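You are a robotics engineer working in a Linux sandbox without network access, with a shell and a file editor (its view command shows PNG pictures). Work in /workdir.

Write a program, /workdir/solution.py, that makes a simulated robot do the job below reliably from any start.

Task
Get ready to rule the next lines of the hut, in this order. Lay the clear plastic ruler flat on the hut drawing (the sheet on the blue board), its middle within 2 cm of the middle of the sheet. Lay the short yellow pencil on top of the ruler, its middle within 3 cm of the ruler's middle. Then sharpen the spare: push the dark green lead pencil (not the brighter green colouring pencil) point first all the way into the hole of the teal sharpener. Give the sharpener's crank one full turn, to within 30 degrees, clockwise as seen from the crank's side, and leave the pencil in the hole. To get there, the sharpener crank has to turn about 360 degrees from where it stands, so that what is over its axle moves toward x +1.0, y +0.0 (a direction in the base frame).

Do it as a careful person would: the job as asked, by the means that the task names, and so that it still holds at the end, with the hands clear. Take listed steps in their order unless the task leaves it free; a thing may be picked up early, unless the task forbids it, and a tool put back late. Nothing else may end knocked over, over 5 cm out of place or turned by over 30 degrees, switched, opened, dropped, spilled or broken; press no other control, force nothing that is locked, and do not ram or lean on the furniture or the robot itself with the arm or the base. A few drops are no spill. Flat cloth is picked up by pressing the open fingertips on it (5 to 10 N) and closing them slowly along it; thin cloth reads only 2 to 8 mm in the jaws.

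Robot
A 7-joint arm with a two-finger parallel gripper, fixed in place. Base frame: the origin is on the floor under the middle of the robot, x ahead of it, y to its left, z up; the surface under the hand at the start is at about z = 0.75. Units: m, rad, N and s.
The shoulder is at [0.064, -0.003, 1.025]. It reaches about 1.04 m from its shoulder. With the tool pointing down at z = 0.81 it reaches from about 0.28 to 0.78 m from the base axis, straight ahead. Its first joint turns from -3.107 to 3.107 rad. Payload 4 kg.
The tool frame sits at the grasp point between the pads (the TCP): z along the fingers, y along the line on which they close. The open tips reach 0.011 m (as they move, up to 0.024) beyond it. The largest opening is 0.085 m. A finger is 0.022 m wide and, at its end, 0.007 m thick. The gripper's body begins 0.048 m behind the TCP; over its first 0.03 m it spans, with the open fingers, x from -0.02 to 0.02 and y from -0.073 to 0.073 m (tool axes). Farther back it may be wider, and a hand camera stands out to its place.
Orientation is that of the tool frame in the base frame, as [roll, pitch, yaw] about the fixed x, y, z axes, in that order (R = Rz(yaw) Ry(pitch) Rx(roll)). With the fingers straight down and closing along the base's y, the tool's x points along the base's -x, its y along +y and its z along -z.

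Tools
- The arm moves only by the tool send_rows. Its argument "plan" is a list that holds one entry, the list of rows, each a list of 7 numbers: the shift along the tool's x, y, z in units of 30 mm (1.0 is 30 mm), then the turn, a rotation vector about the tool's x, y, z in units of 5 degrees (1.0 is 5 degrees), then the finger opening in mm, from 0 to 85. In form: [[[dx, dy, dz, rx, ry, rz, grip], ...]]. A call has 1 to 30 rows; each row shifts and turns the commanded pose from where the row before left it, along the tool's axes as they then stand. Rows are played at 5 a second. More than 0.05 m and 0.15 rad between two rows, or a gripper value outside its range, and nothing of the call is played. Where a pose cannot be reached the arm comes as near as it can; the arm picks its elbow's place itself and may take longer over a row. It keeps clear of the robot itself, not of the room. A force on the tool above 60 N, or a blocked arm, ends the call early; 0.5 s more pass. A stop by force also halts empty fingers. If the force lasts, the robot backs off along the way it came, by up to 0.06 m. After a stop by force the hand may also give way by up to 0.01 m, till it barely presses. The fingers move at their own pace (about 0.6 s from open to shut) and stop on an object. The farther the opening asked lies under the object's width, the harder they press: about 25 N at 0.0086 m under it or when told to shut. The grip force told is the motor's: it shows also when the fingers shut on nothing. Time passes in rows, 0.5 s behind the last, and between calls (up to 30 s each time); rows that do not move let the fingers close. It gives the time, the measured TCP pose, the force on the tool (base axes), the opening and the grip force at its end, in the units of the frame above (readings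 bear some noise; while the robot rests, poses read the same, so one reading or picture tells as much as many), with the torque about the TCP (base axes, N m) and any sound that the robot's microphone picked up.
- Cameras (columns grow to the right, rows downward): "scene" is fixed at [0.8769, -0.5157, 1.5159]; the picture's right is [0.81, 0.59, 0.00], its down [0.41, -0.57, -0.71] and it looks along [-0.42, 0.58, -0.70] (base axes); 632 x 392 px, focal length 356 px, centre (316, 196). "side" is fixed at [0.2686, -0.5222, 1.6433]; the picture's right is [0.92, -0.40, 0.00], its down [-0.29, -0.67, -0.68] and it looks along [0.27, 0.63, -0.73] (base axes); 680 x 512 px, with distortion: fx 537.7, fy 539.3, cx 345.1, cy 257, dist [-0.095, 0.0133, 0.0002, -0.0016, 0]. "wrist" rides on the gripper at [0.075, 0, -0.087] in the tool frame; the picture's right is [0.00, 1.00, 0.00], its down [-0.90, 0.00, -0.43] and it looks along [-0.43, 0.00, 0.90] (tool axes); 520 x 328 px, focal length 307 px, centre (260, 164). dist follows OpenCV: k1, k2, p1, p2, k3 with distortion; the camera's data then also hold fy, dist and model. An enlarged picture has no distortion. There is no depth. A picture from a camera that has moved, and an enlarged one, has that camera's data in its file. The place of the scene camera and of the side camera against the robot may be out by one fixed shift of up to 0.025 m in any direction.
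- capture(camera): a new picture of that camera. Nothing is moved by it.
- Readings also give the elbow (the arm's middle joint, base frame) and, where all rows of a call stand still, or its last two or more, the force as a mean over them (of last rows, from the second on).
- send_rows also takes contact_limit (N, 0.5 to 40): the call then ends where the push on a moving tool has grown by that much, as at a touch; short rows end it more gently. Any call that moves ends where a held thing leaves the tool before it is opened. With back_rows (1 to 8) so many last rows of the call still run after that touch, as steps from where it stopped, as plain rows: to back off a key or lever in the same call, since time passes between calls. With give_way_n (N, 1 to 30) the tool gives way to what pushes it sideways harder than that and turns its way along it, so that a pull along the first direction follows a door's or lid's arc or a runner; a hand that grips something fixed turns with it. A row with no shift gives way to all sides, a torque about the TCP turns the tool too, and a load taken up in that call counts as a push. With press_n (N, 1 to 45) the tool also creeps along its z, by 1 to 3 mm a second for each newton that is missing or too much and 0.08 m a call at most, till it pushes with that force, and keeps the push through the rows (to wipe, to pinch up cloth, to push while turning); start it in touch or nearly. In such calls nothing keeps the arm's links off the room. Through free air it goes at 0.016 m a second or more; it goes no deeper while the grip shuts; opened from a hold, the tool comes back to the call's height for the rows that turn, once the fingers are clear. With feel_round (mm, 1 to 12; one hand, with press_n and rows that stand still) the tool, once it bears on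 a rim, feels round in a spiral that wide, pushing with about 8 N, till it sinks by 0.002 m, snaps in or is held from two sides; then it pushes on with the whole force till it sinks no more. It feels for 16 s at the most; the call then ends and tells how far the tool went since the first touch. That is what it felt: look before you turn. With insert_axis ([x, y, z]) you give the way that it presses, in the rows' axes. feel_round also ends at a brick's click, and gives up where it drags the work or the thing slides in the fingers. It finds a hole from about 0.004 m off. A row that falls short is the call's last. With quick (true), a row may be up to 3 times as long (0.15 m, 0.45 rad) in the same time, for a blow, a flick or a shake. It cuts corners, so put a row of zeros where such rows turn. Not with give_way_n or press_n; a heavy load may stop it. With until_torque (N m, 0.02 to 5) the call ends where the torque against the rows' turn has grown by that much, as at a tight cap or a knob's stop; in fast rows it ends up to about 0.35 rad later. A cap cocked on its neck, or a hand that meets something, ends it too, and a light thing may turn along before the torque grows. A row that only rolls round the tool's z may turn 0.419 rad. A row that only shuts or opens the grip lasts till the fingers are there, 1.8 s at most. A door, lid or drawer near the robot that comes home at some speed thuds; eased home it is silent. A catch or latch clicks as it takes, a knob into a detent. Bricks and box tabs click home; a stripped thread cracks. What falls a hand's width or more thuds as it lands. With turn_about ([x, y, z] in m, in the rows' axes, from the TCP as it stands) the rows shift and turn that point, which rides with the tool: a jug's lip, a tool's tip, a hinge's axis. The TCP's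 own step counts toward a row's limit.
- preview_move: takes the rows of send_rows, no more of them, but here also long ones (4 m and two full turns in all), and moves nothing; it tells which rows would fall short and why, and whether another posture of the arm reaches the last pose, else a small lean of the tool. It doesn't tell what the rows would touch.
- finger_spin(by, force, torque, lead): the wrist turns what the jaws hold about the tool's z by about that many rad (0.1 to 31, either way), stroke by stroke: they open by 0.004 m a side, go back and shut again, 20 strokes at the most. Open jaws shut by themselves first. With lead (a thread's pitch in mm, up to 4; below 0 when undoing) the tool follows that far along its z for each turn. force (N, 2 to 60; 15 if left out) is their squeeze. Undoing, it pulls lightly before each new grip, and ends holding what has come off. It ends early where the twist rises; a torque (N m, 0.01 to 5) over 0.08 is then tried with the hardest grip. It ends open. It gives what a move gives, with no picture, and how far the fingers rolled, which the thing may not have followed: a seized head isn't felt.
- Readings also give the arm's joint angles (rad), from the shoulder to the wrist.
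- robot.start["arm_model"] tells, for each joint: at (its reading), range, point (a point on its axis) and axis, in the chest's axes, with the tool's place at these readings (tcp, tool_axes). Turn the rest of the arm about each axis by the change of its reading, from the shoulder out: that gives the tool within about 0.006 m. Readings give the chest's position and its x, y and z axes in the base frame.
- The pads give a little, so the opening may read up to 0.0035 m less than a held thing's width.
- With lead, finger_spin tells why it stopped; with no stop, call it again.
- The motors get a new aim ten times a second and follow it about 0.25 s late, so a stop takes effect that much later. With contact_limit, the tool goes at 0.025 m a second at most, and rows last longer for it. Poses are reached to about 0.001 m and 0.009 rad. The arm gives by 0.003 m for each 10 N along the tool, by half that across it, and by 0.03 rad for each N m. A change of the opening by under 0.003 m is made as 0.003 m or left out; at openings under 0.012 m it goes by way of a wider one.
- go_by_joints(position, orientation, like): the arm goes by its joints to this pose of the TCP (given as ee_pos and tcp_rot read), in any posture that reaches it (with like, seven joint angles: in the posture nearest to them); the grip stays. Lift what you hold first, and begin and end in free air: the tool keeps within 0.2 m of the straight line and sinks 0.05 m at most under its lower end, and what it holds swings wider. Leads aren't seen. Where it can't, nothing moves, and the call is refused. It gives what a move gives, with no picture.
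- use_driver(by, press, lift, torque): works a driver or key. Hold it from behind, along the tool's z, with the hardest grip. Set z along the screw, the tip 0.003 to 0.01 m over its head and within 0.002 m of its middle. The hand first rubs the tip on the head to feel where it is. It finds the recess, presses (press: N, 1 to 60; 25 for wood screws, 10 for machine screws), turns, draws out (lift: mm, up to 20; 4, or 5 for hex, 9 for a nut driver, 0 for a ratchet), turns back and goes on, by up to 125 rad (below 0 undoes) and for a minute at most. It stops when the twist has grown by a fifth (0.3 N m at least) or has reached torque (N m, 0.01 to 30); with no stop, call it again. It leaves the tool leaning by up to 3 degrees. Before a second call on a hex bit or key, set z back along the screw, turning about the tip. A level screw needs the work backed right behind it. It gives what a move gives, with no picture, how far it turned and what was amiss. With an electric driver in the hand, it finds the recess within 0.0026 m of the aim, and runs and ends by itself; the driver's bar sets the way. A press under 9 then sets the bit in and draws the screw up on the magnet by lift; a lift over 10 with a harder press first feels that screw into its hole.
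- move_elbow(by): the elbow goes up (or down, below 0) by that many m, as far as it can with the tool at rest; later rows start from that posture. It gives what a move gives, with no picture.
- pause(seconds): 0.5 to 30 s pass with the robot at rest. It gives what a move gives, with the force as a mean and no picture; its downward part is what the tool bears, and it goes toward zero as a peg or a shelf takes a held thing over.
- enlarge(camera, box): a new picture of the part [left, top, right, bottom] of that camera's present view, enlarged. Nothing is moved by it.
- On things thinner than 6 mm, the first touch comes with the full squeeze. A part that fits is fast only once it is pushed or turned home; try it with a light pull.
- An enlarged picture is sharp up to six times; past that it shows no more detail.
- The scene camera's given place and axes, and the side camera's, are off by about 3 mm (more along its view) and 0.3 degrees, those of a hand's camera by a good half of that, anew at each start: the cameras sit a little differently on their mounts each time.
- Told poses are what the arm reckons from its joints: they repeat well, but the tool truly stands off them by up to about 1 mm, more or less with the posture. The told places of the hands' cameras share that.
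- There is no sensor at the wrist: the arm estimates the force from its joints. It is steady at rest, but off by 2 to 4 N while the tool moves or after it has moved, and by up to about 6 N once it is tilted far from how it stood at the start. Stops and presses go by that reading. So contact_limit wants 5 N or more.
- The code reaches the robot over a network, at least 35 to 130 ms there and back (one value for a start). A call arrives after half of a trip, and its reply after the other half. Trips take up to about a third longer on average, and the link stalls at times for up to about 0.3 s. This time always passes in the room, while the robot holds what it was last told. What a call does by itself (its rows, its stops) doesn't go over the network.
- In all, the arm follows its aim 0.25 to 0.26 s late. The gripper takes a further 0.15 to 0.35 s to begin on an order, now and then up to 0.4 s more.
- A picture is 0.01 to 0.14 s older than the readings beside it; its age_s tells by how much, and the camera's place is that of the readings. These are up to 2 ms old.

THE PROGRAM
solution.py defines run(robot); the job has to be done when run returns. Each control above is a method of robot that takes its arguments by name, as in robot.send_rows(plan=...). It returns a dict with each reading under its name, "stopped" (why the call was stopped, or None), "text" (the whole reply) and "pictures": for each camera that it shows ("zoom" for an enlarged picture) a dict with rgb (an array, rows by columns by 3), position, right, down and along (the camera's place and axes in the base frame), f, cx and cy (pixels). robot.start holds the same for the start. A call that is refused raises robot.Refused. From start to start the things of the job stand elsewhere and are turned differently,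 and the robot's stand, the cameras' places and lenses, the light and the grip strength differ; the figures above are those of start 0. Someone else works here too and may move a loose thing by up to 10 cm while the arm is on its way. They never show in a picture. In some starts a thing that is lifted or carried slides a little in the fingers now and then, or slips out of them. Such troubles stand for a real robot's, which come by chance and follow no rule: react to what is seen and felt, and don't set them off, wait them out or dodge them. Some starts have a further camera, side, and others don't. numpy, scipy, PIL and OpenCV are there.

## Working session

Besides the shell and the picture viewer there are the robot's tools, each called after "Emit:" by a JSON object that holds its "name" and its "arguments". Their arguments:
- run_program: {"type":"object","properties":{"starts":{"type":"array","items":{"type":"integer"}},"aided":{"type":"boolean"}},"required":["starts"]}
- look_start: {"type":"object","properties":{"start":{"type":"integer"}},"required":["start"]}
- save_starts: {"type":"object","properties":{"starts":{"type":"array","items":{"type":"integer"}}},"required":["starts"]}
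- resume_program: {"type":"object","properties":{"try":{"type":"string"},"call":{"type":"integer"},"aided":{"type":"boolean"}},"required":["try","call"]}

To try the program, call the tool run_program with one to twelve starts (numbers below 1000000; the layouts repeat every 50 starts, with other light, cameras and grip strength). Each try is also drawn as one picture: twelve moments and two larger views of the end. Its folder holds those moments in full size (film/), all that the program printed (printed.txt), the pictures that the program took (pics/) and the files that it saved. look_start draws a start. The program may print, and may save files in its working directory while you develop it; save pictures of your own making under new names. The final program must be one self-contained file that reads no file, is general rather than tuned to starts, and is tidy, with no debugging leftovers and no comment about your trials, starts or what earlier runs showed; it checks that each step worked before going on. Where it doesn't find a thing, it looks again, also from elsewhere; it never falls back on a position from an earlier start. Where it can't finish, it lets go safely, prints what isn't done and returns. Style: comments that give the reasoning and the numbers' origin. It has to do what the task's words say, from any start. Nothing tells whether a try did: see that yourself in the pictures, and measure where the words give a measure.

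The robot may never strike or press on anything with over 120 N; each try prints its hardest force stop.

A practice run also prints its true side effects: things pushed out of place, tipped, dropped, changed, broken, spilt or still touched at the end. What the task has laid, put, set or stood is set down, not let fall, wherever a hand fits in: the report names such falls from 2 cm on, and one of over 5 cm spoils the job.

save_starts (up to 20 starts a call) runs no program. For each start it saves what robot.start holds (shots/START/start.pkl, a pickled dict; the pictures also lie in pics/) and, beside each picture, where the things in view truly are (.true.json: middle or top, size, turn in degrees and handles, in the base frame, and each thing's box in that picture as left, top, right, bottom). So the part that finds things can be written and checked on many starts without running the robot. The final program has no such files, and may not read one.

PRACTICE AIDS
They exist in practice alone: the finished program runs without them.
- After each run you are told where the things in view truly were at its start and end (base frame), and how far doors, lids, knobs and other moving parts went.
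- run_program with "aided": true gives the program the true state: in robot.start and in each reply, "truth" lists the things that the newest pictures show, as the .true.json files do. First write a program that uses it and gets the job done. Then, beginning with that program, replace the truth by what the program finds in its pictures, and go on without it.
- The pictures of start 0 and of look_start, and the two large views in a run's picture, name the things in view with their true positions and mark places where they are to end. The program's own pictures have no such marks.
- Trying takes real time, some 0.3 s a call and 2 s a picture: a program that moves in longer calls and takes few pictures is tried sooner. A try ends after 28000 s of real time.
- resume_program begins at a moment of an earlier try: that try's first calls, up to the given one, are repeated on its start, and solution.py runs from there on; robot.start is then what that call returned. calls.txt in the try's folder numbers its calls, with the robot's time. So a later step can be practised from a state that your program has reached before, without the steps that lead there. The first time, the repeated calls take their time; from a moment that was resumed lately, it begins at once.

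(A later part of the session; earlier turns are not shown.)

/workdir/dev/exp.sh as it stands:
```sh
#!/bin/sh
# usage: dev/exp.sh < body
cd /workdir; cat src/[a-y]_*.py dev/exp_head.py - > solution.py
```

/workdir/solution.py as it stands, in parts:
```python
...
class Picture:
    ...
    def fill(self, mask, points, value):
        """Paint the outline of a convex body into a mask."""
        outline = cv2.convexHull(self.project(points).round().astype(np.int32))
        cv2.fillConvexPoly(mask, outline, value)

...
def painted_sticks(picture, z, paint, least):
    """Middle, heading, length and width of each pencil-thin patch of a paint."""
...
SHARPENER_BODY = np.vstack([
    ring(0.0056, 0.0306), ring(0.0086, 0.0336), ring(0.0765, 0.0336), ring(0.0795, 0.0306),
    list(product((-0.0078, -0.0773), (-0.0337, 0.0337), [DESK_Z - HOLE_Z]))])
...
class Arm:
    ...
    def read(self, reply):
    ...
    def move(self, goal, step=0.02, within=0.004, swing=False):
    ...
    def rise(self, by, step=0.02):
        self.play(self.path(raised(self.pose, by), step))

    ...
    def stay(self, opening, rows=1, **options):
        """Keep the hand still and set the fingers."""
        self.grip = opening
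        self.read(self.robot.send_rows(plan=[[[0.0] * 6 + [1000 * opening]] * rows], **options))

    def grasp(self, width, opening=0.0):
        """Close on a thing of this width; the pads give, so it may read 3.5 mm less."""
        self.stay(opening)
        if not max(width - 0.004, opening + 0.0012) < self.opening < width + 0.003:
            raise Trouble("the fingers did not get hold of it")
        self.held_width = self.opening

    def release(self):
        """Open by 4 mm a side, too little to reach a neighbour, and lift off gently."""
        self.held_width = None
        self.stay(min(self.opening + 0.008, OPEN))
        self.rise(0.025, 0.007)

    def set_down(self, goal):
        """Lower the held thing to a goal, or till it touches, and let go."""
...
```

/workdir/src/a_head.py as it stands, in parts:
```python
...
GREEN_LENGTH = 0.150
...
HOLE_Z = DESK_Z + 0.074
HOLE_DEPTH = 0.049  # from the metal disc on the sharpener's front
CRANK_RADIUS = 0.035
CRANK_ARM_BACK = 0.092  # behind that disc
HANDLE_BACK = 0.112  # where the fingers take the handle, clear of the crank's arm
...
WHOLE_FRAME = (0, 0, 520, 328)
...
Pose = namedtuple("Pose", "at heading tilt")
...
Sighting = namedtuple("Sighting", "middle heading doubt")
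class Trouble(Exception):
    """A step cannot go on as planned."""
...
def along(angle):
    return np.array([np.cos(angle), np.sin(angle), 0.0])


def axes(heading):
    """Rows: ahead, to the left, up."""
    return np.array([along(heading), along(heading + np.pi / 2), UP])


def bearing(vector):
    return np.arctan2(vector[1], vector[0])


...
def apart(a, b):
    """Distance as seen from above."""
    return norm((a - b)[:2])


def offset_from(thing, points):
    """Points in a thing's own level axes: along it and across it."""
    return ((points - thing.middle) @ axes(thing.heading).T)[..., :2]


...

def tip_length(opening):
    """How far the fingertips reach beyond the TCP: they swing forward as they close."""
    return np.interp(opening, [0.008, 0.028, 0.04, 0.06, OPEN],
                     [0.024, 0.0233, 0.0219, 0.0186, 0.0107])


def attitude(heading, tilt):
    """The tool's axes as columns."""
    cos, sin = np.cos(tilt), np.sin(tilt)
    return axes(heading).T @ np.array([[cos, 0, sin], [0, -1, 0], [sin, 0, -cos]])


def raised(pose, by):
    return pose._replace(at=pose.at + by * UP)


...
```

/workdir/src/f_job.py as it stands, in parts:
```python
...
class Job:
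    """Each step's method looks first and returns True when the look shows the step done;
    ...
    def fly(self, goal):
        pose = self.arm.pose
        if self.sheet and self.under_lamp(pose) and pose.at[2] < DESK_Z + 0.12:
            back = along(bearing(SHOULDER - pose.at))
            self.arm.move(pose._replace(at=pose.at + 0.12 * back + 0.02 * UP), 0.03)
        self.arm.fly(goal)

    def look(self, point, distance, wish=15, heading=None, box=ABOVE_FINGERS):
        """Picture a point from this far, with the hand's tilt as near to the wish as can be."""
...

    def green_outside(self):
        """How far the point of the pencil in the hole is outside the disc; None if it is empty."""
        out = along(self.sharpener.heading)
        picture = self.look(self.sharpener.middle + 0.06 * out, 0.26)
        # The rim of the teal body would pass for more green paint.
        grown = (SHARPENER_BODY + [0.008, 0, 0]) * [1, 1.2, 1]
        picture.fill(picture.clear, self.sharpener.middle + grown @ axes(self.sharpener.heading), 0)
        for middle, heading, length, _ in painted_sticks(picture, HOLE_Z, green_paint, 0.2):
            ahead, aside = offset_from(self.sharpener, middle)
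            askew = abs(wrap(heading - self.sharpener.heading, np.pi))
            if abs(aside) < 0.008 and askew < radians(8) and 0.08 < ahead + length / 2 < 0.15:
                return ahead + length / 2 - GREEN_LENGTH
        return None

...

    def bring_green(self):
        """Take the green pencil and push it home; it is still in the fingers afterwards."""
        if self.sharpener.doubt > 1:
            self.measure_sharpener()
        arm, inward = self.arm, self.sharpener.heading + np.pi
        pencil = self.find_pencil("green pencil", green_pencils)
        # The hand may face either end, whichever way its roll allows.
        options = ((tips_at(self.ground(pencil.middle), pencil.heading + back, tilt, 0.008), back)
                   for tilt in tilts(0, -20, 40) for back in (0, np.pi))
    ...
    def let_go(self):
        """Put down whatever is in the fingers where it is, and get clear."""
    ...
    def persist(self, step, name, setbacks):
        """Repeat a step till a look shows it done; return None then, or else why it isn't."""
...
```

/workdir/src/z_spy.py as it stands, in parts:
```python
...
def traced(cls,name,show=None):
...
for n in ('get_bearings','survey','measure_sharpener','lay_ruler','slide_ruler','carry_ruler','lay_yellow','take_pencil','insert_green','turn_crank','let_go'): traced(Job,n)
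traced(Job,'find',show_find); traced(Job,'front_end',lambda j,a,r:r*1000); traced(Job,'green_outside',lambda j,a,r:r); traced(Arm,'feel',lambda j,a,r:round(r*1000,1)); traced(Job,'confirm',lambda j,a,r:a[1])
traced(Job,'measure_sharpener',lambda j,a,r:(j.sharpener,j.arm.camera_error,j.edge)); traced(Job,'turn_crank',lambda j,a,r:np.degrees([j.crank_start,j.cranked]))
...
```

```bash
cd /workdir && cp -r src src_bak_079 && python3 - <<'E'
p='src/f_job.py'; s=open(p).read()
a=s.index('    def green_outside(self):'); b=s.index('    def bring_green(self):')
new='''    def green_ends(self, wish):
        """Look at the place before the hole, with the hand tilted by about wish. Returns the
        eye, and where it sees the outer ends of green sticks, as if at the hole's height."""
        sharpener, out = self.sharpener, along(self.sharpener.heading)
        # Over the end of a pencil that is home: from there, one that sags can't pass for it.
        picture = self.look(sharpener.middle + (GREEN_LENGTH - HOLE_DEPTH) * out, 0.26, wish)
        # The rim of the teal body would pass for more green paint.
        grown = (SHARPENER_BODY + [0.008, 0, 0]) * [1, 1.2, 1]
        picture.fill(picture.clear, sharpener.middle + grown @ axes(sharpener.heading), 0)
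        ways = ((middle, along(heading) * length / 2) for middle, heading, length, _
                in painted_sticks(picture, HOLE_Z, green_paint, 0.2) if length > 0.06)
        return picture.eye, [middle + np.sign(half @ out) * half for middle, half in ways]

    def insert_green(self):
        eye, ends = self.green_ends(15)
        for end in ends:
            ahead, aside = offset_from(self.sharpener, end)
            if abs(aside) < 0.012 and abs(ahead + HOLE_DEPTH - GREEN_LENGTH) < 0.005:
                return True
        ends = [end for end in ends if abs(offset_from(self.sharpener, end)[1]) < 0.04]
        if ends:
            # A second, slanting look tells a pencil in the hole from one on the desk under it.
            other_eye, others = self.green_ends(45)
            ends = [meeting(eye, end, other_eye, other) for end, other in product(ends, others)]
            ends = [end for end, miss in ends
                    if miss < 0.005 and norm(end - self.sharpener.middle) < GREEN_LENGTH - 0.005]
        if ends:
            self.push_green_on(ends[0])
        else:
            self.bring_green()
        self.arm.release()
        self.arm.rise(0.06)
        return False

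    def push_green_on(self, end):
        """A pencil that is only part way in sags, by up to 30 degrees. It is taken as it hangs
        from the hole to its outer end, brought level and pushed home."""
        arm, mouth, out = self.arm, self.sharpener.middle, along(self.sharpener.heading)

        def holding(end):
            way = (mouth - end) / norm(mouth - end)
            heading, tilt = bearing(way), np.arcsin(way[2])
            # With no desk in the way, the pencil can lie well up between the pads.
            above = -0.012 * attitude(heading, tilt)[:, 2]
            return Pose(end + GREEN_LENGTH / 2 * way + above, heading, tilt)

        arm.grip = 0.025
        self.fly(raised(holding(end), 0.08))
        arm.move(holding(end), 0.01, within=0.001)
        arm.grasp(0.0075)
        arm.move(holding(mouth + norm(mouth - end) * out), 0.004, within=0.001)
        arm.feel(holding(mouth + (GREEN_LENGTH - HOLE_DEPTH) * out), 0.008, force=8)

'''
open(p,'w').write(s[:a]+new+s[b:])
p='src/a_head.py'; s=open(p).read()
k='def tip_length(opening):'
assert k in s
s=s.replace(k,'''def meeting(eye, point, other_eye, other_point):
    """Where two lines of sight come nearest to each other, and how near that is."""
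    rays = np.array([point - eye, other_eye - other_point]).T
    shares = np.linalg.lstsq(rays, other_eye - eye, rcond=None)[0]
    return eye + shares[0] * (point - eye), norm(eye + rays @ shares - other_eye)


'''+k)
open(p,'w').write(s)
p='src/z_spy.py'; s=open(p).read()
s=s.replace("traced(Job,'green_outside',lambda j,a,r:r)","traced(Job,'green_ends',lambda j,a,r:[(offset_from(j.sharpener,e)*1000).round(1) for e in r[1]]); traced(Job,'push_green_on',lambda j,a,r:((a[0]-j.sharpener.middle)@axes(j.sharpener.heading).T*1000).round(1))")
open(p,'w').write(s)
E
cat > dev/g1.py <<'E'

def green(job):
    r=job.arm.robot.enlarge(camera='wrist',box=list(WHOLE_FRAME))
    for t in r['truth']:
        if 'green soft' in t['name']: return t
def gs(job):
    t=green(job)
    if not t: return 'unseen'
    o=(np.array(t['centre'])-job.sharpener.middle)@axes(job.sharpener.heading).T*1000
    return f"mid{o.round(0)} zext{1000*(t['foot_top_z'][1]-t['foot_top_z'][0]):.0f} roll{t.get('tilt')}"
def run(robot):
    job=Job(robot); arm=job.arm
    job.persist(job.get_bearings,'sheet',3); job.persist(job.measure_sharpener,'sharpener',3)
    feel=arm.feel; ends=job.green_ends; on=job.push_green_on
    def ge(w):
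        r=ends(w); print('   look',w,round(np.degrees(arm.pose.tilt)),[(offset_from(job.sharpener,e)*1000).round(0).tolist() for e in r[1]]); return r
    def po(e):
        print('   end',((e-job.sharpener.middle)@axes(job.sharpener.heading).T*1000).round(0)); on(e)
    job.green_ends=ge; job.push_green_on=po
    depth=DEPTHS[int(round(robot.start['ee_pos'][0]*1e4+robot.start['ee_pos'][1]*1e4))%len(DEPTHS)]
    state={'armed':True}
    def f(goal,beyond,force=5):
        if force==8 and state['armed']:
            state['armed']=False
            arm.move(goal._replace(at=goal.at+(HOLE_DEPTH-depth/1000)*along(job.sharpener.heading)),0.003,within=0.001)
            arm.stay(0.016); arm.held_width=None; arm.stay(0.016,3)
            print('dropped at depth',depth,gs(job)); raise Trouble('injected')
        return feel(goal,beyond,force)
    arm.feel=f
    ti=Trouble.__init__
    def t2(s,*a): print('   trouble',*a); ti(s,*a)
    Trouble.__init__=t2
    print('result',job.persist(job.insert_green,'green pencil',7),gs(job))
DEPTHS=[2,8,12,15,19,25,33,41]
E
dev/exp.sh < dev/g1.py; python3 -m py_compile solution.py
```

```text
(no output)
```

Emit:
{"name": "run_program", "arguments": {"starts": [1,2,3,4,5,6,7,8], "aided": true}}

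```text
start 1: the program ran to its end; ended at 185 s after 123 calls; force stops 0; side effects: none; picture: runs/080_start1/film.png
truly, at the start (base frame, m): clear ruler middle [0.265, 0.161, 0.751], turned 0.0 degrees; green writing pad top [0.61, 0.548, 0.763], turned -90.0 degrees; short yellow pencil middle [0.481, 0.532, 0.754], turned -90.0 degrees; green soft lead pencil middle [0.421, -0.016, 0.754], turned 83.0 degrees; hole of the pencil sharpener top [0.6, -0.146, 0.824], turned -90.0 degrees; sharpener crank middle [0.6, -0.197, 0.8], turned to 0.0 degrees (shut 0.0, open 360.0); long set square middle [0.549, -0.016, 0.751], turned -86.0 degrees
truly, at the end (base frame, m): clear ruler middle [0.265, 0.161, 0.751], turned 0.0 degrees; green writing pad top [0.61, 0.548, 0.763], turned -90.0 degrees; short yellow pencil middle [0.481, 0.532, 0.754], turned -90.0 degrees; green soft lead pencil middle [0.601, -0.071, 0.821], turned -91.0 degrees; hole of the pencil sharpener top [0.6, -0.146, 0.824], turned -90.0 degrees; sharpener crank middle [0.6, -0.197, 0.8], turned to 0.0 degrees (shut 0.0, open 360.0); long set square middle [0.549, -0.016, 0.751], turned -86.0 degrees; shavings drawer middle [0.6, -0.136, 0.768], slid to -0.0 (shut 0.0, open 0.05); even-sided set square middle [0.633, 0.115, 0.751], turned -86.0 degrees; red wax crayon middle [0.783, 0.01, 0.759], turned -2.0 degrees; green wax crayon middle [0.783, -0.036, 0.759], turned 0.0 degrees; yellow wax crayon middle [0.787, -0.013, 0.759], turned 2.0 degrees; blue wax crayon middle [0.787, -0.059, 0.759], turned -2.0 degrees; brown wax crayon middle [0.783, -0.082, 0.759], turned 2.0 degrees; orange crayon tray middle [0.785, -0.05, 0.757], turned -90.0 degrees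; red coloured pencil middle [0.735, 0.169, 0.758], turned 89.0 degrees
truly, parts that move: sharpener crank turns from 0 (shut) to 360 (open) degrees: 0 at the start, 0 to 0 on the way, 0 at the end; ink pad lid turns from 0 (shut) to 170 (open) degrees: 170 at the start, 170 to 170 on the way, 170 at the end; shavings drawer slides from 0 (shut) to 50 (open) mm: 0 at the start, 0 to 0 on the way, -0 at the end
   look 15 14 []
   trouble it slipped out of the fingers
   look 15 14 []
dropped at depth 19 mid[ 91.  17. -70.] zext11 roll60
   trouble injected
   look 15 14 [[151.0, -2.0]]
   look 45 42 [[149.0, 26.0], [260.0, -109.0]]
   trouble it is no longer where it was
   look 15 14 [[145.0, -86.0]]
   look 15 14 [[101.0, -1.0]]
result None mid[26.  1. -3.] zext21 roll57

start 2: the program ran to its end; ended at 141 s after 87 calls; force stops 0; side effects: none; picture: runs/080_start2/film.png
truly, at the start (base frame, m): clear ruler middle [0.399, 0.182, 0.751], turned 0.0 degrees; green writing pad top [0.66, 0.548, 0.763], turned -90.0 degrees; short yellow pencil middle [0.377, 0.524, 0.754], turned -90.0 degrees; green soft lead pencil middle [0.455, -0.078, 0.754], turned 104.0 degrees; hole of the pencil sharpener top [0.65, -0.146, 0.824], turned -90.0 degrees; sharpener crank middle [0.65, -0.197, 0.8], turned to 0.0 degrees (shut 0.0, open 360.0); long set square middle [0.599, -0.016, 0.751], turned -86.0 degrees
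truly, at the end (base frame, m): clear ruler middle [0.399, 0.182, 0.751], turned 0.0 degrees; green writing pad top [0.66, 0.548, 0.763], turned -90.0 degrees; short yellow pencil middle [0.377, 0.524, 0.754], turned -90.0 degrees; green soft lead pencil middle [0.65, -0.071, 0.821], turned -90.0 degrees; hole of the pencil sharpener top [0.65, -0.146, 0.824], turned -90.0 degrees; sharpener crank middle [0.65, -0.197, 0.8], turned to 0.0 degrees (shut 0.0, open 360.0); long set square middle [0.599, -0.016, 0.751], turned -86.0 degrees; shavings drawer middle [0.65, -0.136, 0.768], slid to -0.0 (shut 0.0, open 0.05); even-sided set square middle [0.683, 0.114, 0.751], turned -86.0 degrees; red wax crayon middle [0.833, 0.01, 0.759], turned -2.0 degrees; green wax crayon middle [0.833, -0.036, 0.759], turned 0.0 degrees; yellow wax crayon middle [0.837, -0.013, 0.759], turned 2.0 degrees; blue wax crayon middle [0.837, -0.059, 0.759], turned -2.0 degrees; brown wax crayon middle [0.833, -0.082, 0.759], turned 2.0 degrees; orange crayon tray middle [0.835, -0.05, 0.757], turned -90.0 degrees; red coloured pencil middle [0.785, 0.169, 0.758], turned 89.0 degrees
truly, parts that move: sharpener crank turns from 0 (shut) to 360 (open) degrees: 0 at the start, 0 to 0 on the way, 0 at the end; shavings drawer slides from 0 (shut) to 50 (open) mm: 0 at the start, 0 to 0 on the way, -0 at the end; ink pad lid turns from 0 (shut) to 170 (open) degrees: 170 at the start, 170 to 170 on the way, 170 at the end; lamp shade turns from -50 (shut) to 50 (open) degrees: -0 at the start, -0 to -0 on the way, -0 at the end
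   look 15 14 []
dropped at depth 15 mid[ 90.  10. -70.] zext11 roll60
   trouble injected
   look 15 14 [[150.0, 3.0]]
   look 45 44 [[150.0, 35.0], [255.0, -82.0], [259.0, -104.0]]
   look 15 14 [[102.0, -0.0]]
result None mid[28. -0. -3.] zext21 roll61

start 3: the program ran to its end; ended at 127 s after 88 calls; force stops 0; side effects: none; picture: runs/080_start3/film.png
truly, at the start (base frame, m): clear ruler middle [0.356, 0.345, 0.751], turned 0.0 degrees; green writing pad top [0.61, 0.548, 0.763], turned -90.0 degrees; short yellow pencil middle [0.27, 0.511, 0.754], turned -90.0 degrees; green soft lead pencil middle [0.511, 0.166, 0.754], turned -53.0 degrees; hole of the pencil sharpener top [0.6, -0.146, 0.824], turned -90.0 degrees; sharpener crank middle [0.6, -0.197, 0.8], turned to 0.0 degrees (shut 0.0, open 360.0); white eraser middle [0.53, 0.295, 0.756], turned -65.0 degrees; lamp shade middle [0.634, 0.592, 1.272], turned to -0.0 degrees (shut -50.0, open 50.0); protractor middle [0.636, 0.247, 0.751], turned -98.0 degrees; even-sided set square middle [0.633, 0.114, 0.751], turned -86.0 degrees
truly, at the end (base frame, m): clear ruler middle [0.356, 0.345, 0.751], turned 0.0 degrees; green writing pad top [0.61, 0.548, 0.763], turned -90.0 degrees; short yellow pencil middle [0.27, 0.511, 0.754], turned -90.0 degrees; green soft lead pencil middle [0.601, -0.071, 0.821], turned -91.0 degrees; hole of the pencil sharpener top [0.6, -0.146, 0.824], turned -90.0 degrees; sharpener crank middle [0.6, -0.197, 0.8], turned to 0.0 degrees (shut 0.0, open 360.0); long set square middle [0.549, -0.016, 0.751], turned -86.0 degrees; shavings drawer middle [0.6, -0.136, 0.768], slid to 0.0 (shut 0.0, open 0.05); even-sided set square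 middle [0.632, 0.115, 0.751], turned -86.0 degrees; red wax crayon middle [0.783, 0.01, 0.759], turned -2.0 degrees; green wax crayon middle [0.783, -0.036, 0.759], turned 0.0 degrees; yellow wax crayon middle [0.787, -0.013, 0.759], turned 2.0 degrees; blue wax crayon middle [0.787, -0.059, 0.759], turned -2.0 degrees; brown wax crayon middle [0.783, -0.082, 0.759], turned 2.0 degrees; orange crayon tray middle [0.785, -0.05, 0.757], turned -90.0 degrees; red coloured pencil middle [0.735, 0.169, 0.758], turned 89.0 degrees
truly, parts that move: sharpener crank turns from 0 (shut) to 360 (open) degrees: 0 at the start, 0 to 0 on the way, 0 at the end; lamp shade turns from -50 (shut) to 50 (open) degrees: -0 at the start, -0 to -0 on the way, -0 at the end; shavings drawer slides from 0 (shut) to 50 (open) mm: 0 at the start, 0 to 0 on the way, 0 at the end; ink pad lid turns from 0 (shut) to 170 (open) degrees: 170 at the start, 170 to 170 on the way, 170 at the end
   look 15 14 [[255.0, 90.0]]
dropped at depth 8 mid[106.  -2. -70.] zext11 roll60
   trouble injected
   look 15 14 [[164.0, -6.0]]
   look 45 42 [[162.0, 23.0], [256.0, -84.0], [260.0, -105.0]]
   look 15 14 [[103.0, -1.0]]
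result None mid[27. -1. -3.] zext21 roll56

start 4: the program ran to its end; ended at 117 s after 78 calls; force stops 0; side effects: none; picture: runs/080_start4/film.png
truly, at the start (base frame, m): clear ruler middle [0.455, 0.423, 0.751], turned 0.0 degrees; green writing pad top [0.66, 0.548, 0.763], turned -90.0 degrees; short yellow pencil middle [0.256, 0.421, 0.754], turned -90.0 degrees; green soft lead pencil middle [0.307, 0.106, 0.754], turned 2.0 degrees; hole of the pencil sharpener top [0.65, -0.146, 0.824], turned -90.0 degrees; sharpener crank middle [0.65, -0.197, 0.8], turned to 0.0 degrees (shut 0.0, open 360.0); white eraser middle [0.58, 0.295, 0.756], turned -65.0 degrees; long set square middle [0.599, -0.016, 0.751], turned -86.0 degrees; even-sided set square middle [0.683, 0.114, 0.751], turned -86.0 degrees; protractor middle [0.686, 0.247, 0.751], turned -98.0 degrees
truly, at the end (base frame, m): clear ruler middle [0.455, 0.423, 0.751], turned 0.0 degrees; green writing pad top [0.66, 0.548, 0.763], turned -90.0 degrees; short yellow pencil middle [0.256, 0.421, 0.754], turned -90.0 degrees; green soft lead pencil middle [0.651, -0.071, 0.821], turned -91.0 degrees; hole of the pencil sharpener top [0.65, -0.146, 0.824], turned -90.0 degrees; sharpener crank middle [0.65, -0.197, 0.8], turned to 0.0 degrees (shut 0.0, open 360.0); long set square middle [0.599, -0.016, 0.751], turned -86.0 degrees; shavings drawer middle [0.65, -0.136, 0.768], slid to 0.0 (shut 0.0, open 0.05); even-sided set square middle [0.683, 0.114, 0.751], turned -86.0 degrees; red wax crayon middle [0.833, 0.01, 0.759], turned -2.0 degrees; green wax crayon middle [0.833, -0.036, 0.759], turned 0.0 degrees; yellow wax crayon middle [0.837, -0.013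, 0.759], turned 2.0 degrees; blue wax crayon middle [0.837, -0.059, 0.759], turned -2.0 degrees; brown wax crayon middle [0.833, -0.082, 0.759], turned 2.0 degrees; red coloured pencil middle [0.785, 0.169, 0.758], turned 89.0 degrees; orange crayon tray middle [0.835, -0.05, 0.757], turned -90.0 degrees
truly, parts that move: sharpener crank turns from 0 (shut) to 360 (open) degrees: 0 at the start, 0 to 0 on the way, 0 at the end; shavings drawer slides from 0 (shut) to 50 (open) mm: 0 at the start, 0 to 0 on the way, 0 at the end; ink pad lid turns from 0 (shut) to 170 (open) degrees: 170 at the start, 170 to 170 on the way, 170 at the end; lamp shade turns from -50 (shut) to 50 (open) degrees: -0 at the start, -0 to -0 on the way, -0 at the end
   look 15 14 []
dropped at depth 33 mid[41.  1. -7.] zext27 roll8
   trouble injected
   look 15 14 [[116.0, -0.0]]
   look 45 44 [[116.0, 10.0], [254.0, -82.0], [259.0, -103.0]]
   end [117.   0. -19.]
   look 15 14 [[102.0, -1.0]]
result None mid[25. -0. -3.] zext18 roll6

start 5: the program ran to its end; ended at 115 s after 76 calls; force stops 0; side effects: none; picture: runs/080_start5/film.png
truly, at the start (base frame, m): clear ruler middle [0.29, 0.124, 0.751], turned 0.0 degrees; green writing pad top [0.61, 0.448, 0.763], turned -90.0 degrees; short yellow pencil middle [0.283, 0.581, 0.754], turned -90.0 degrees; green soft lead pencil middle [0.467, 0.01, 0.754], turned 19.0 degrees; hole of the pencil sharpener top [0.6, -0.246, 0.824], turned -90.0 degrees; sharpener crank middle [0.6, -0.297, 0.8], turned to 0.0 degrees (shut 0.0, open 360.0); long set square middle [0.549, -0.116, 0.751], turned -86.0 degrees; even-sided set square middle [0.633, 0.014, 0.751], turned -86.0 degrees; white eraser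 middle [0.53, 0.195, 0.756], turned -65.0 degrees; protractor middle [0.636, 0.147, 0.751], turned -98.0 degrees; shavings drawer middle [0.6, -0.236, 0.768], slid to 0.0 (shut 0.0, open 0.05); red coloured pencil middle [0.735, 0.069, 0.758], turned 89.0 degrees; right table drawer middle [0.415, 0.02, 0.647], slid to 0.0 (shut 0.0, open 0.32); orange coloured pencil middle [0.754, 0.062, 0.758], turned 90.0 degrees; green coloured pencil middle [0.773, 0.066, 0.758], turned 91.0 degrees; red wax crayon middle [0.783, -0.09, 0.759], turned -2.0 degrees
truly, at the end (base frame, m): clear ruler middle [0.29, 0.124, 0.751], turned 0.0 degrees; green writing pad top [0.61, 0.448, 0.763], turned -90.0 degrees; short yellow pencil middle [0.283, 0.581, 0.754], turned -90.0 degrees; green soft lead pencil middle [0.599, -0.171, 0.821], turned -89.0 degrees; hole of the pencil sharpener top [0.6, -0.246, 0.824], turned -90.0 degrees; sharpener crank middle [0.6, -0.297, 0.8], turned to 0.0 degrees (shut 0.0, open 360.0); long set square middle [0.549, -0.116, 0.751], turned -86.0 degrees; shavings drawer middle [0.6, -0.236, 0.768], slid to 0.0 (shut 0.0, open 0.05); even-sided set square middle [0.633, 0.014, 0.751], turned -86.0 degrees; red wax crayon middle [0.783, -0.09, 0.759], turned -2.0 degrees; green wax crayon middle [0.783, -0.136, 0.759], turned 0.0 degrees; yellow wax crayon middle [0.787, -0.113, 0.759], turned 2.0 degrees; red coloured pencil middle [0.735, 0.069, 0.758], turned 89.0 degrees; blue wax crayon middle [0.787, -0.159, 0.759], turned -2.0 degrees; brown wax crayon middle [0.783, -0.182, 0.759], turned 2.0 degrees; orange crayon tray middle [0.785, -0.15, 0.757], turned -90.0 degrees
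truly, parts that move: sharpener crank turns from 0 (shut) to 360 (open) degrees: 0 at the start, 0 to 0 on the way, 0 at the end; shavings drawer slides from 0 (shut) to 50 (open) mm: 0 at the start, 0 to 0 on the way, 0 at the end; right table drawer slides from 0 (shut) to 320 (open) mm: 0 at the start, 0 to 0 on the way, 0 at the end; lamp shade turns from -50 (shut) to 50 (open) degrees: -0 at the start, -0 to -0 on the way, -0 at the end; ink pad lid turns from 0 (shut) to 170 (open) degrees: 170 at the start, 170 to 170 on the way, 170 at the end
   look 15 14 []
dropped at depth 33 mid[42. -1. -7.] zext29 roll8
   trouble injected
   look 15 14 [[117.0, 2.0]]
   look 45 42 [[118.0, 11.0], [236.0, -83.0], [236.0, -106.0]]
   end [118.   2. -20.]
   look 15 14 [[102.0, 3.0]]
result None mid[25.  0. -3.] zext18 roll6

start 6: the program ran to its end; ended at 147 s after 99 calls; force stops 0; side effects: none; picture: runs/080_start6/film.png
truly, at the start (base frame, m): clear ruler middle [0.342, 0.417, 0.751], turned 0.0 degrees; green writing pad top [0.61, 0.398, 0.763], turned -90.0 degrees; short yellow pencil middle [0.236, 0.53, 0.754], turned -90.0 degrees; green soft lead pencil middle [0.345, -0.243, 0.754], turned -135.0 degrees; hole of the pencil sharpener top [0.6, -0.296, 0.824], turned -90.0 degrees; sharpener crank middle [0.6, -0.347, 0.8], turned to 0.0 degrees (shut 0.0, open 360.0); long set square middle [0.549, -0.166, 0.751], turned -86.0 degrees; shavings drawer middle [0.6, -0.286, 0.768], slid to 0.0 (shut 0.0, open 0.05)
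truly, at the end (base frame, m): clear ruler middle [0.342, 0.417, 0.751], turned 0.0 degrees; green writing pad top [0.61, 0.398, 0.763], turned -90.0 degrees; short yellow pencil middle [0.236, 0.53, 0.754], turned -90.0 degrees; green soft lead pencil middle [0.6, -0.221, 0.821], turned -90.0 degrees; hole of the pencil sharpener top [0.6, -0.296, 0.824], turned -90.0 degrees; sharpener crank middle [0.6, -0.347, 0.8], turned to 0.0 degrees (shut 0.0, open 360.0); long set square middle [0.549, -0.166, 0.751], turned -86.0 degrees; even-sided set square middle [0.633, -0.036, 0.751], turned -86.0 degrees; shavings drawer middle [0.6, -0.286, 0.768], slid to -0.0 (shut 0.0, open 0.05); red wax crayon middle [0.783, -0.14, 0.759], turned -2.0 degrees; yellow wax crayon middle [0.787, -0.163, 0.759], turned 2.0 degrees; green wax crayon middle [0.783, -0.186, 0.759], turned 0.0 degrees; red coloured pencil middle [0.735, 0.019, 0.758], turned 89.0 degrees; blue wax crayon middle [0.787, -0.209, 0.759], turned -2.0 degrees; brown wax crayon middle [0.783, -0.232, 0.759], turned 2.0 degrees; orange crayon tray middle [0.785, -0.2, 0.757], turned -90.0 degrees
truly, parts that move: sharpener crank turns from 0 (shut) to 360 (open) degrees: 0 at the start, 0 to 0 on the way, 0 at the end; shavings drawer slides from 0 (shut) to 50 (open) mm: 0 at the start, 0 to 0 on the way, -0 at the end; lamp shade turns from -50 (shut) to 50 (open) degrees: -0 at the start, -0 to -0 on the way, -0 at the end; ink pad lid turns from 0 (shut) to 170 (open) degrees: 170 at the start, 170 to 170 on the way, 170 at the end
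   look 15 14 []
   trouble it is no longer where it was
   look 15 14 []
dropped at depth 2 mid[ 74.   8. -70.] zext7 roll0
   trouble injected
   look 15 14 [[139.0, -2.0]]
   look 45 44 [[146.0, 28.0], [231.0, -82.0]]
   look 15 14 [[102.0, 0.0]]
result None mid[27. -0. -3.] zext17 roll4

start 7: the program ran to its end; ended at 161 s after 100 calls; force stops 0; side effects: none; picture: runs/080_start7/film.png
truly, at the start (base frame, m): clear ruler middle [0.437, 0.319, 0.751], turned 0.0 degrees; green writing pad top [0.66, 0.548, 0.763], turned -90.0 degrees; short yellow pencil middle [0.313, 0.578, 0.754], turned -90.0 degrees; green soft lead pencil middle [0.308, 0.103, 0.754], turned -134.0 degrees; hole of the pencil sharpener top [0.65, -0.146, 0.824], turned -90.0 degrees; sharpener crank middle [0.65, -0.197, 0.8], turned to 0.0 degrees (shut 0.0, open 360.0); long set square middle [0.599, -0.016, 0.751], turned -86.0 degrees; shavings drawer middle [0.65, -0.136, 0.768], slid to 0.0 (shut 0.0, open 0.05)
truly, at the end (base frame, m): clear ruler middle [0.437, 0.319, 0.751], turned 0.0 degrees; green writing pad top [0.66, 0.548, 0.763], turned -90.0 degrees; green soft lead pencil middle [0.651, -0.071, 0.821], turned -91.0 degrees; hole of the pencil sharpener top [0.65, -0.146, 0.824], turned -90.0 degrees; sharpener crank middle [0.65, -0.197, 0.8], turned to 0.0 degrees (shut 0.0, open 360.0); long set square middle [0.599, -0.016, 0.751], turned -86.0 degrees; shavings drawer middle [0.65, -0.136, 0.768], slid to 0.0 (shut 0.0, open 0.05); even-sided set square middle [0.683, 0.114, 0.751], turned -86.0 degrees; red wax crayon middle [0.833, 0.01, 0.759], turned -2.0 degrees; green wax crayon middle [0.833, -0.036, 0.759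], turned 0.0 degrees; yellow wax crayon middle [0.837, -0.013, 0.759], turned 2.0 degrees; blue wax crayon middle [0.837, -0.059, 0.759], turned -2.0 degrees; brown wax crayon middle [0.833, -0.082, 0.759], turned 2.0 degrees; orange crayon tray middle [0.835, -0.05, 0.757], turned -90.0 degrees; red coloured pencil middle [0.785, 0.169, 0.758], turned 89.0 degrees; pink wax crayon middle [0.837, -0.105, 0.759], turned 0.0 degrees
truly, parts that move: sharpener crank turns from 0 (shut) to 360 (open) degrees: 0 at the start, 0 to 0 on the way, 0 at the end; shavings drawer slides from 0 (shut) to 50 (open) mm: 0 at the start, 0 to 0 on the way, 0 at the end; ink pad lid turns from 0 (shut) to 170 (open) degrees: 170 at the start, 170 to 170 on the way, 170 at the end; lamp shade turns from -50 (shut) to 50 (open) degrees: -0 at the start, -0 to -0 on the way, -0 at the end
   look 15 14 []
   trouble the pencil does not go into the hole
   look 15 14 []
dropped at depth 33 mid[43. -0. -7.] zext32 roll62
   trouble injected
   look 15 14 [[117.0, -1.0]]
   look 45 44 [[117.0, 9.0], [264.0, -103.0]]
   end [118.  -1. -19.]
   look 15 14 [[102.0, -1.0]]
result None mid[26. -0. -3.] zext21 roll64

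start 8: the program ran to its end; ended at 119 s after 73 calls; force stops 0; side effects: none; picture: runs/080_start8/film.png
truly, at the start (base frame, m): clear ruler middle [0.368, 0.206, 0.751], turned 0.0 degrees; green writing pad top [0.66, 0.548, 0.763], turned -90.0 degrees; short yellow pencil middle [0.494, 0.318, 0.754], turned -90.0 degrees; green soft lead pencil middle [0.428, 0.054, 0.754], turned -142.0 degrees; hole of the pencil sharpener top [0.65, -0.146, 0.824], turned -90.0 degrees; sharpener crank middle [0.65, -0.197, 0.8], turned to 0.0 degrees (shut 0.0, open 360.0)
truly, at the end (base frame, m): clear ruler middle [0.368, 0.206, 0.751], turned 0.0 degrees; green writing pad top [0.66, 0.548, 0.763], turned -90.0 degrees; short yellow pencil middle [0.494, 0.318, 0.754], turned -90.0 degrees; green soft lead pencil middle [0.65, -0.071, 0.821], turned -90.0 degrees; hole of the pencil sharpener top [0.65, -0.146, 0.824], turned -90.0 degrees; sharpener crank middle [0.65, -0.197, 0.8], turned to 0.0 degrees (shut 0.0, open 360.0); long set square middle [0.599, -0.016, 0.751], turned -86.0 degrees; shavings drawer middle [0.65, -0.136, 0.768], slid to 0.0 (shut 0.0, open 0.05); even-sided set square middle [0.683, 0.114, 0.751], turned -86.0 degrees; red wax crayon middle [0.833, 0.01, 0.759], turned -2.0 degrees; green wax crayon middle [0.833, -0.036, 0.759], turned 0.0 degrees; yellow wax crayon middle [0.837, -0.013, 0.759], turned 2.0 degrees; blue wax crayon middle [0.837, -0.059, 0.759], turned -2.0 degrees; brown wax crayon middle [0.833, -0.082, 0.759], turned 2.0 degrees; orange crayon tray middle [0.835, -0.05, 0.757], turned -90.0 degrees; red coloured pencil middle [0.785, 0.169, 0.758], turned 89.0 degrees
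truly, parts that move: sharpener crank turns from 0 (shut) to 360 (open) degrees: 0 at the start, 0 to 0 on the way, 0 at the end; shavings drawer slides from 0 (shut) to 50 (open) mm: 0 at the start, 0 to 0 on the way, 0 at the end; ink pad lid turns from 0 (shut) to 170 (open) degrees: 170 at the start, 170 to 170 on the way, 170 at the end; lamp shade turns from -50 (shut) to 50 (open) degrees: -0 at the start, -0 to -0 on the way, -0 at the end
   look 15 14 []
dropped at depth 41 mid[36. -0. -4.] zext20 roll5
   trouble injected
   look 15 14 [[109.0, 1.0]]
   look 45 44 [[109.0, 7.0], [255.0, -82.0], [259.0, -104.0]]
   end [109.   1. -11.]
   look 15 14 [[102.0, 0.0]]
result None mid[28. -0. -3.] zext20 roll28
```

```bash
cd /workdir && grep -h "green_outside -" runs/0[3-7]*/log.txt | awk '{print $3*1000}' | sort -n | awk '{a[NR]=$1} END{print NR, a[1],a[2],a[int(NR/2)],a[NR-3],a[NR-2],a[NR-1],a[NR]}'; python3 - <<'E'
p='src/f_job.py'; s=open(p).read()
a=s.index('    def green_ends(self, wish):'); b=s.index('    def push_green_on(self, end):')
new='''    def green_end(self, wish):
        """Look for green paint that runs up to the hole, with the hand tilted by about wish.
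        Returns the line of sight to its outer end, as the eye and a point; None if there is none."""
        mouth, heading = self.sharpener.middle, self.sharpener.heading
        # Seen from over the end of a pencil that is home, one that sags can't pass for it.
        picture = self.look(mouth + GREEN_OUT * along(heading), 0.26, wish)
        # The rim of the teal body would pass for more green paint.
        grown = (SHARPENER_BODY + [0.008, 0, 0]) * [1, 1.2, 1]
        picture.fill(picture.clear, mouth + grown @ axes(heading), 0)
        ends = []
        for middle, way, length, _ in painted_sticks(picture, HOLE_Z, green_paint, 0.2):
            ahead, aside = offset_from(Sighting(middle, way, 0), mouth)
            if abs(aside) < 0.008 and 0.08 < abs(ahead) + length / 2 < GREEN_LENGTH:
                ends.append(middle - np.sign(ahead) * length / 2 * along(way))
        return (picture.eye, max(ends, key=lambda end: apart(end, mouth))) if ends else None

    def insert_green(self):
        from_above = self.green_end(15)
        if from_above and apart(from_above[1], self.sharpener.middle) < GREEN_OUT + 0.005:
            return True
        # A slanting look tells a pencil in the hole from one on the desk below it.
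        aslant = from_above and self.green_end(45)
        if aslant:
            self.push_green_on(meeting(*from_above, *aslant))
        else:
            self.bring_green()
        self.arm.release()
        self.arm.rise(0.06)
        return False

'''
s=s[:a]+new+s[b:]
s=s.replace("holding(mouth + (GREEN_LENGTH - HOLE_DEPTH) * out)","holding(mouth + GREEN_OUT * out)")
open(p,'w').write(s)
p='src/a_head.py'; s=open(p).read()
a=s.index('def meeting('); b=s.index('def tip_length(')
s=s[:a]+'''def meeting(eye, point, other_eye, other_point):
    """Where one line of sight comes nearest to another."""
    rays = np.array([point - eye, other_eye - other_point]).T
    return eye + np.linalg.lstsq(rays, other_eye - eye, rcond=None)[0][0] * (point - eye)


'''+s[b:]
s=s.replace("HOLE_DEPTH = 0.049  # from the metal disc on the sharpener's front\n","HOLE_DEPTH = 0.049  # from the metal disc on the sharpener's front\nGREEN_OUT = GREEN_LENGTH - HOLE_DEPTH  # what sticks out of it when the pencil is home\n")
open(p,'w').write(s)
p='src/z_spy.py'; s=open(p).read()
s=s.replace("traced(Job,'green_ends',lambda j,a,r:[(offset_from(j.sharpener,e)*1000).round(1) for e in r[1]])","traced(Job,'green_end',lambda j,a,r:r and (offset_from(j.sharpener,r[1])*1000).round(1))")
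open(p,'w').write(s)
E
cat > dev/g2.py <<'E'

def green(job):
    r=job.arm.robot.enlarge(camera='wrist',box=list(WHOLE_FRAME))
    for t in r['truth']:
        if 'green soft' in t['name']: return t
def gs(job):
    t=green(job); arm=job.arm
    if not t: return 'unseen'
    o=arm.turn.T@(np.array(t['centre'])-arm.at)*1000
    return f"w{arm.opening*1000:.1f} tz{o[2]:.1f} z{t['centre'][2]*1000:.0f} ext{1000*(t['foot_top_z'][1]-t['foot_top_z'][0]):.0f} r{t.get('tilt')}"
def run(robot):
    job=Job(robot); arm=job.arm
    job.persist(job.get_bearings,'sheet',3); job.persist(job.measure_sharpener,'sharpener',3)
    feel=arm.feel; tp=job.take_pencil; il=job.in_line; S={}
    def take(pencil,take,*a): S['take']=take; return tp(pencil,take,*a)
    job.take_pencil=take
    job.in_line=lambda *a: raised(il(*a),S['dz']/1000)
    def f(goal,beyond,force=5):
        if force==8:
            S['line']+=' '+gs(job)
            try: r=feel(goal,beyond,force)
            except Trouble as t: S['line']+=' -> SQUIRT'; raise
            S['line']+=f' -> {gs(job)} short{r*1000:.0f}'; return r
        return feel(goal,beyond,force)
    arm.feel=f
    out=along(job.sharpener.heading)
    for dz in DZ:
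        S['dz']=dz; S['line']=f'dz{dz:+.0f}'
        try:
            job.bring_green()
        except Trouble as t:
            S['line']+=f' T:{t}'; job.last['green pencil']=arm.at; job.let_go()
            a=job.green_end(15); b=a and job.green_end(45)
            if not b: print(S['line']); continue
            job.push_green_on(meeting(*a,*b))
        print(S['line'])
        try:
            arm.move(arm.pose._replace(at=arm.at+0.08*out),0.01)
            arm.move(raised(S['take'],0.04),0.025,swing=True); arm.set_down(S['take']); arm.rise(0.05)
            job.last['green pencil']=S['take'].at
        except Trouble as t:
            job.last['green pencil']=arm.at; job.let_go()
DZ=[0,-1,-2,1,2,-3,0,-1,-2,1]
E
dev/exp.sh < dev/g2.py; python3 -m py_compile solution.py
```

```text
183 -50.3861 -50.2133 -49.2693 -48.4522 -48.4346 -48.2976 -48.156
```

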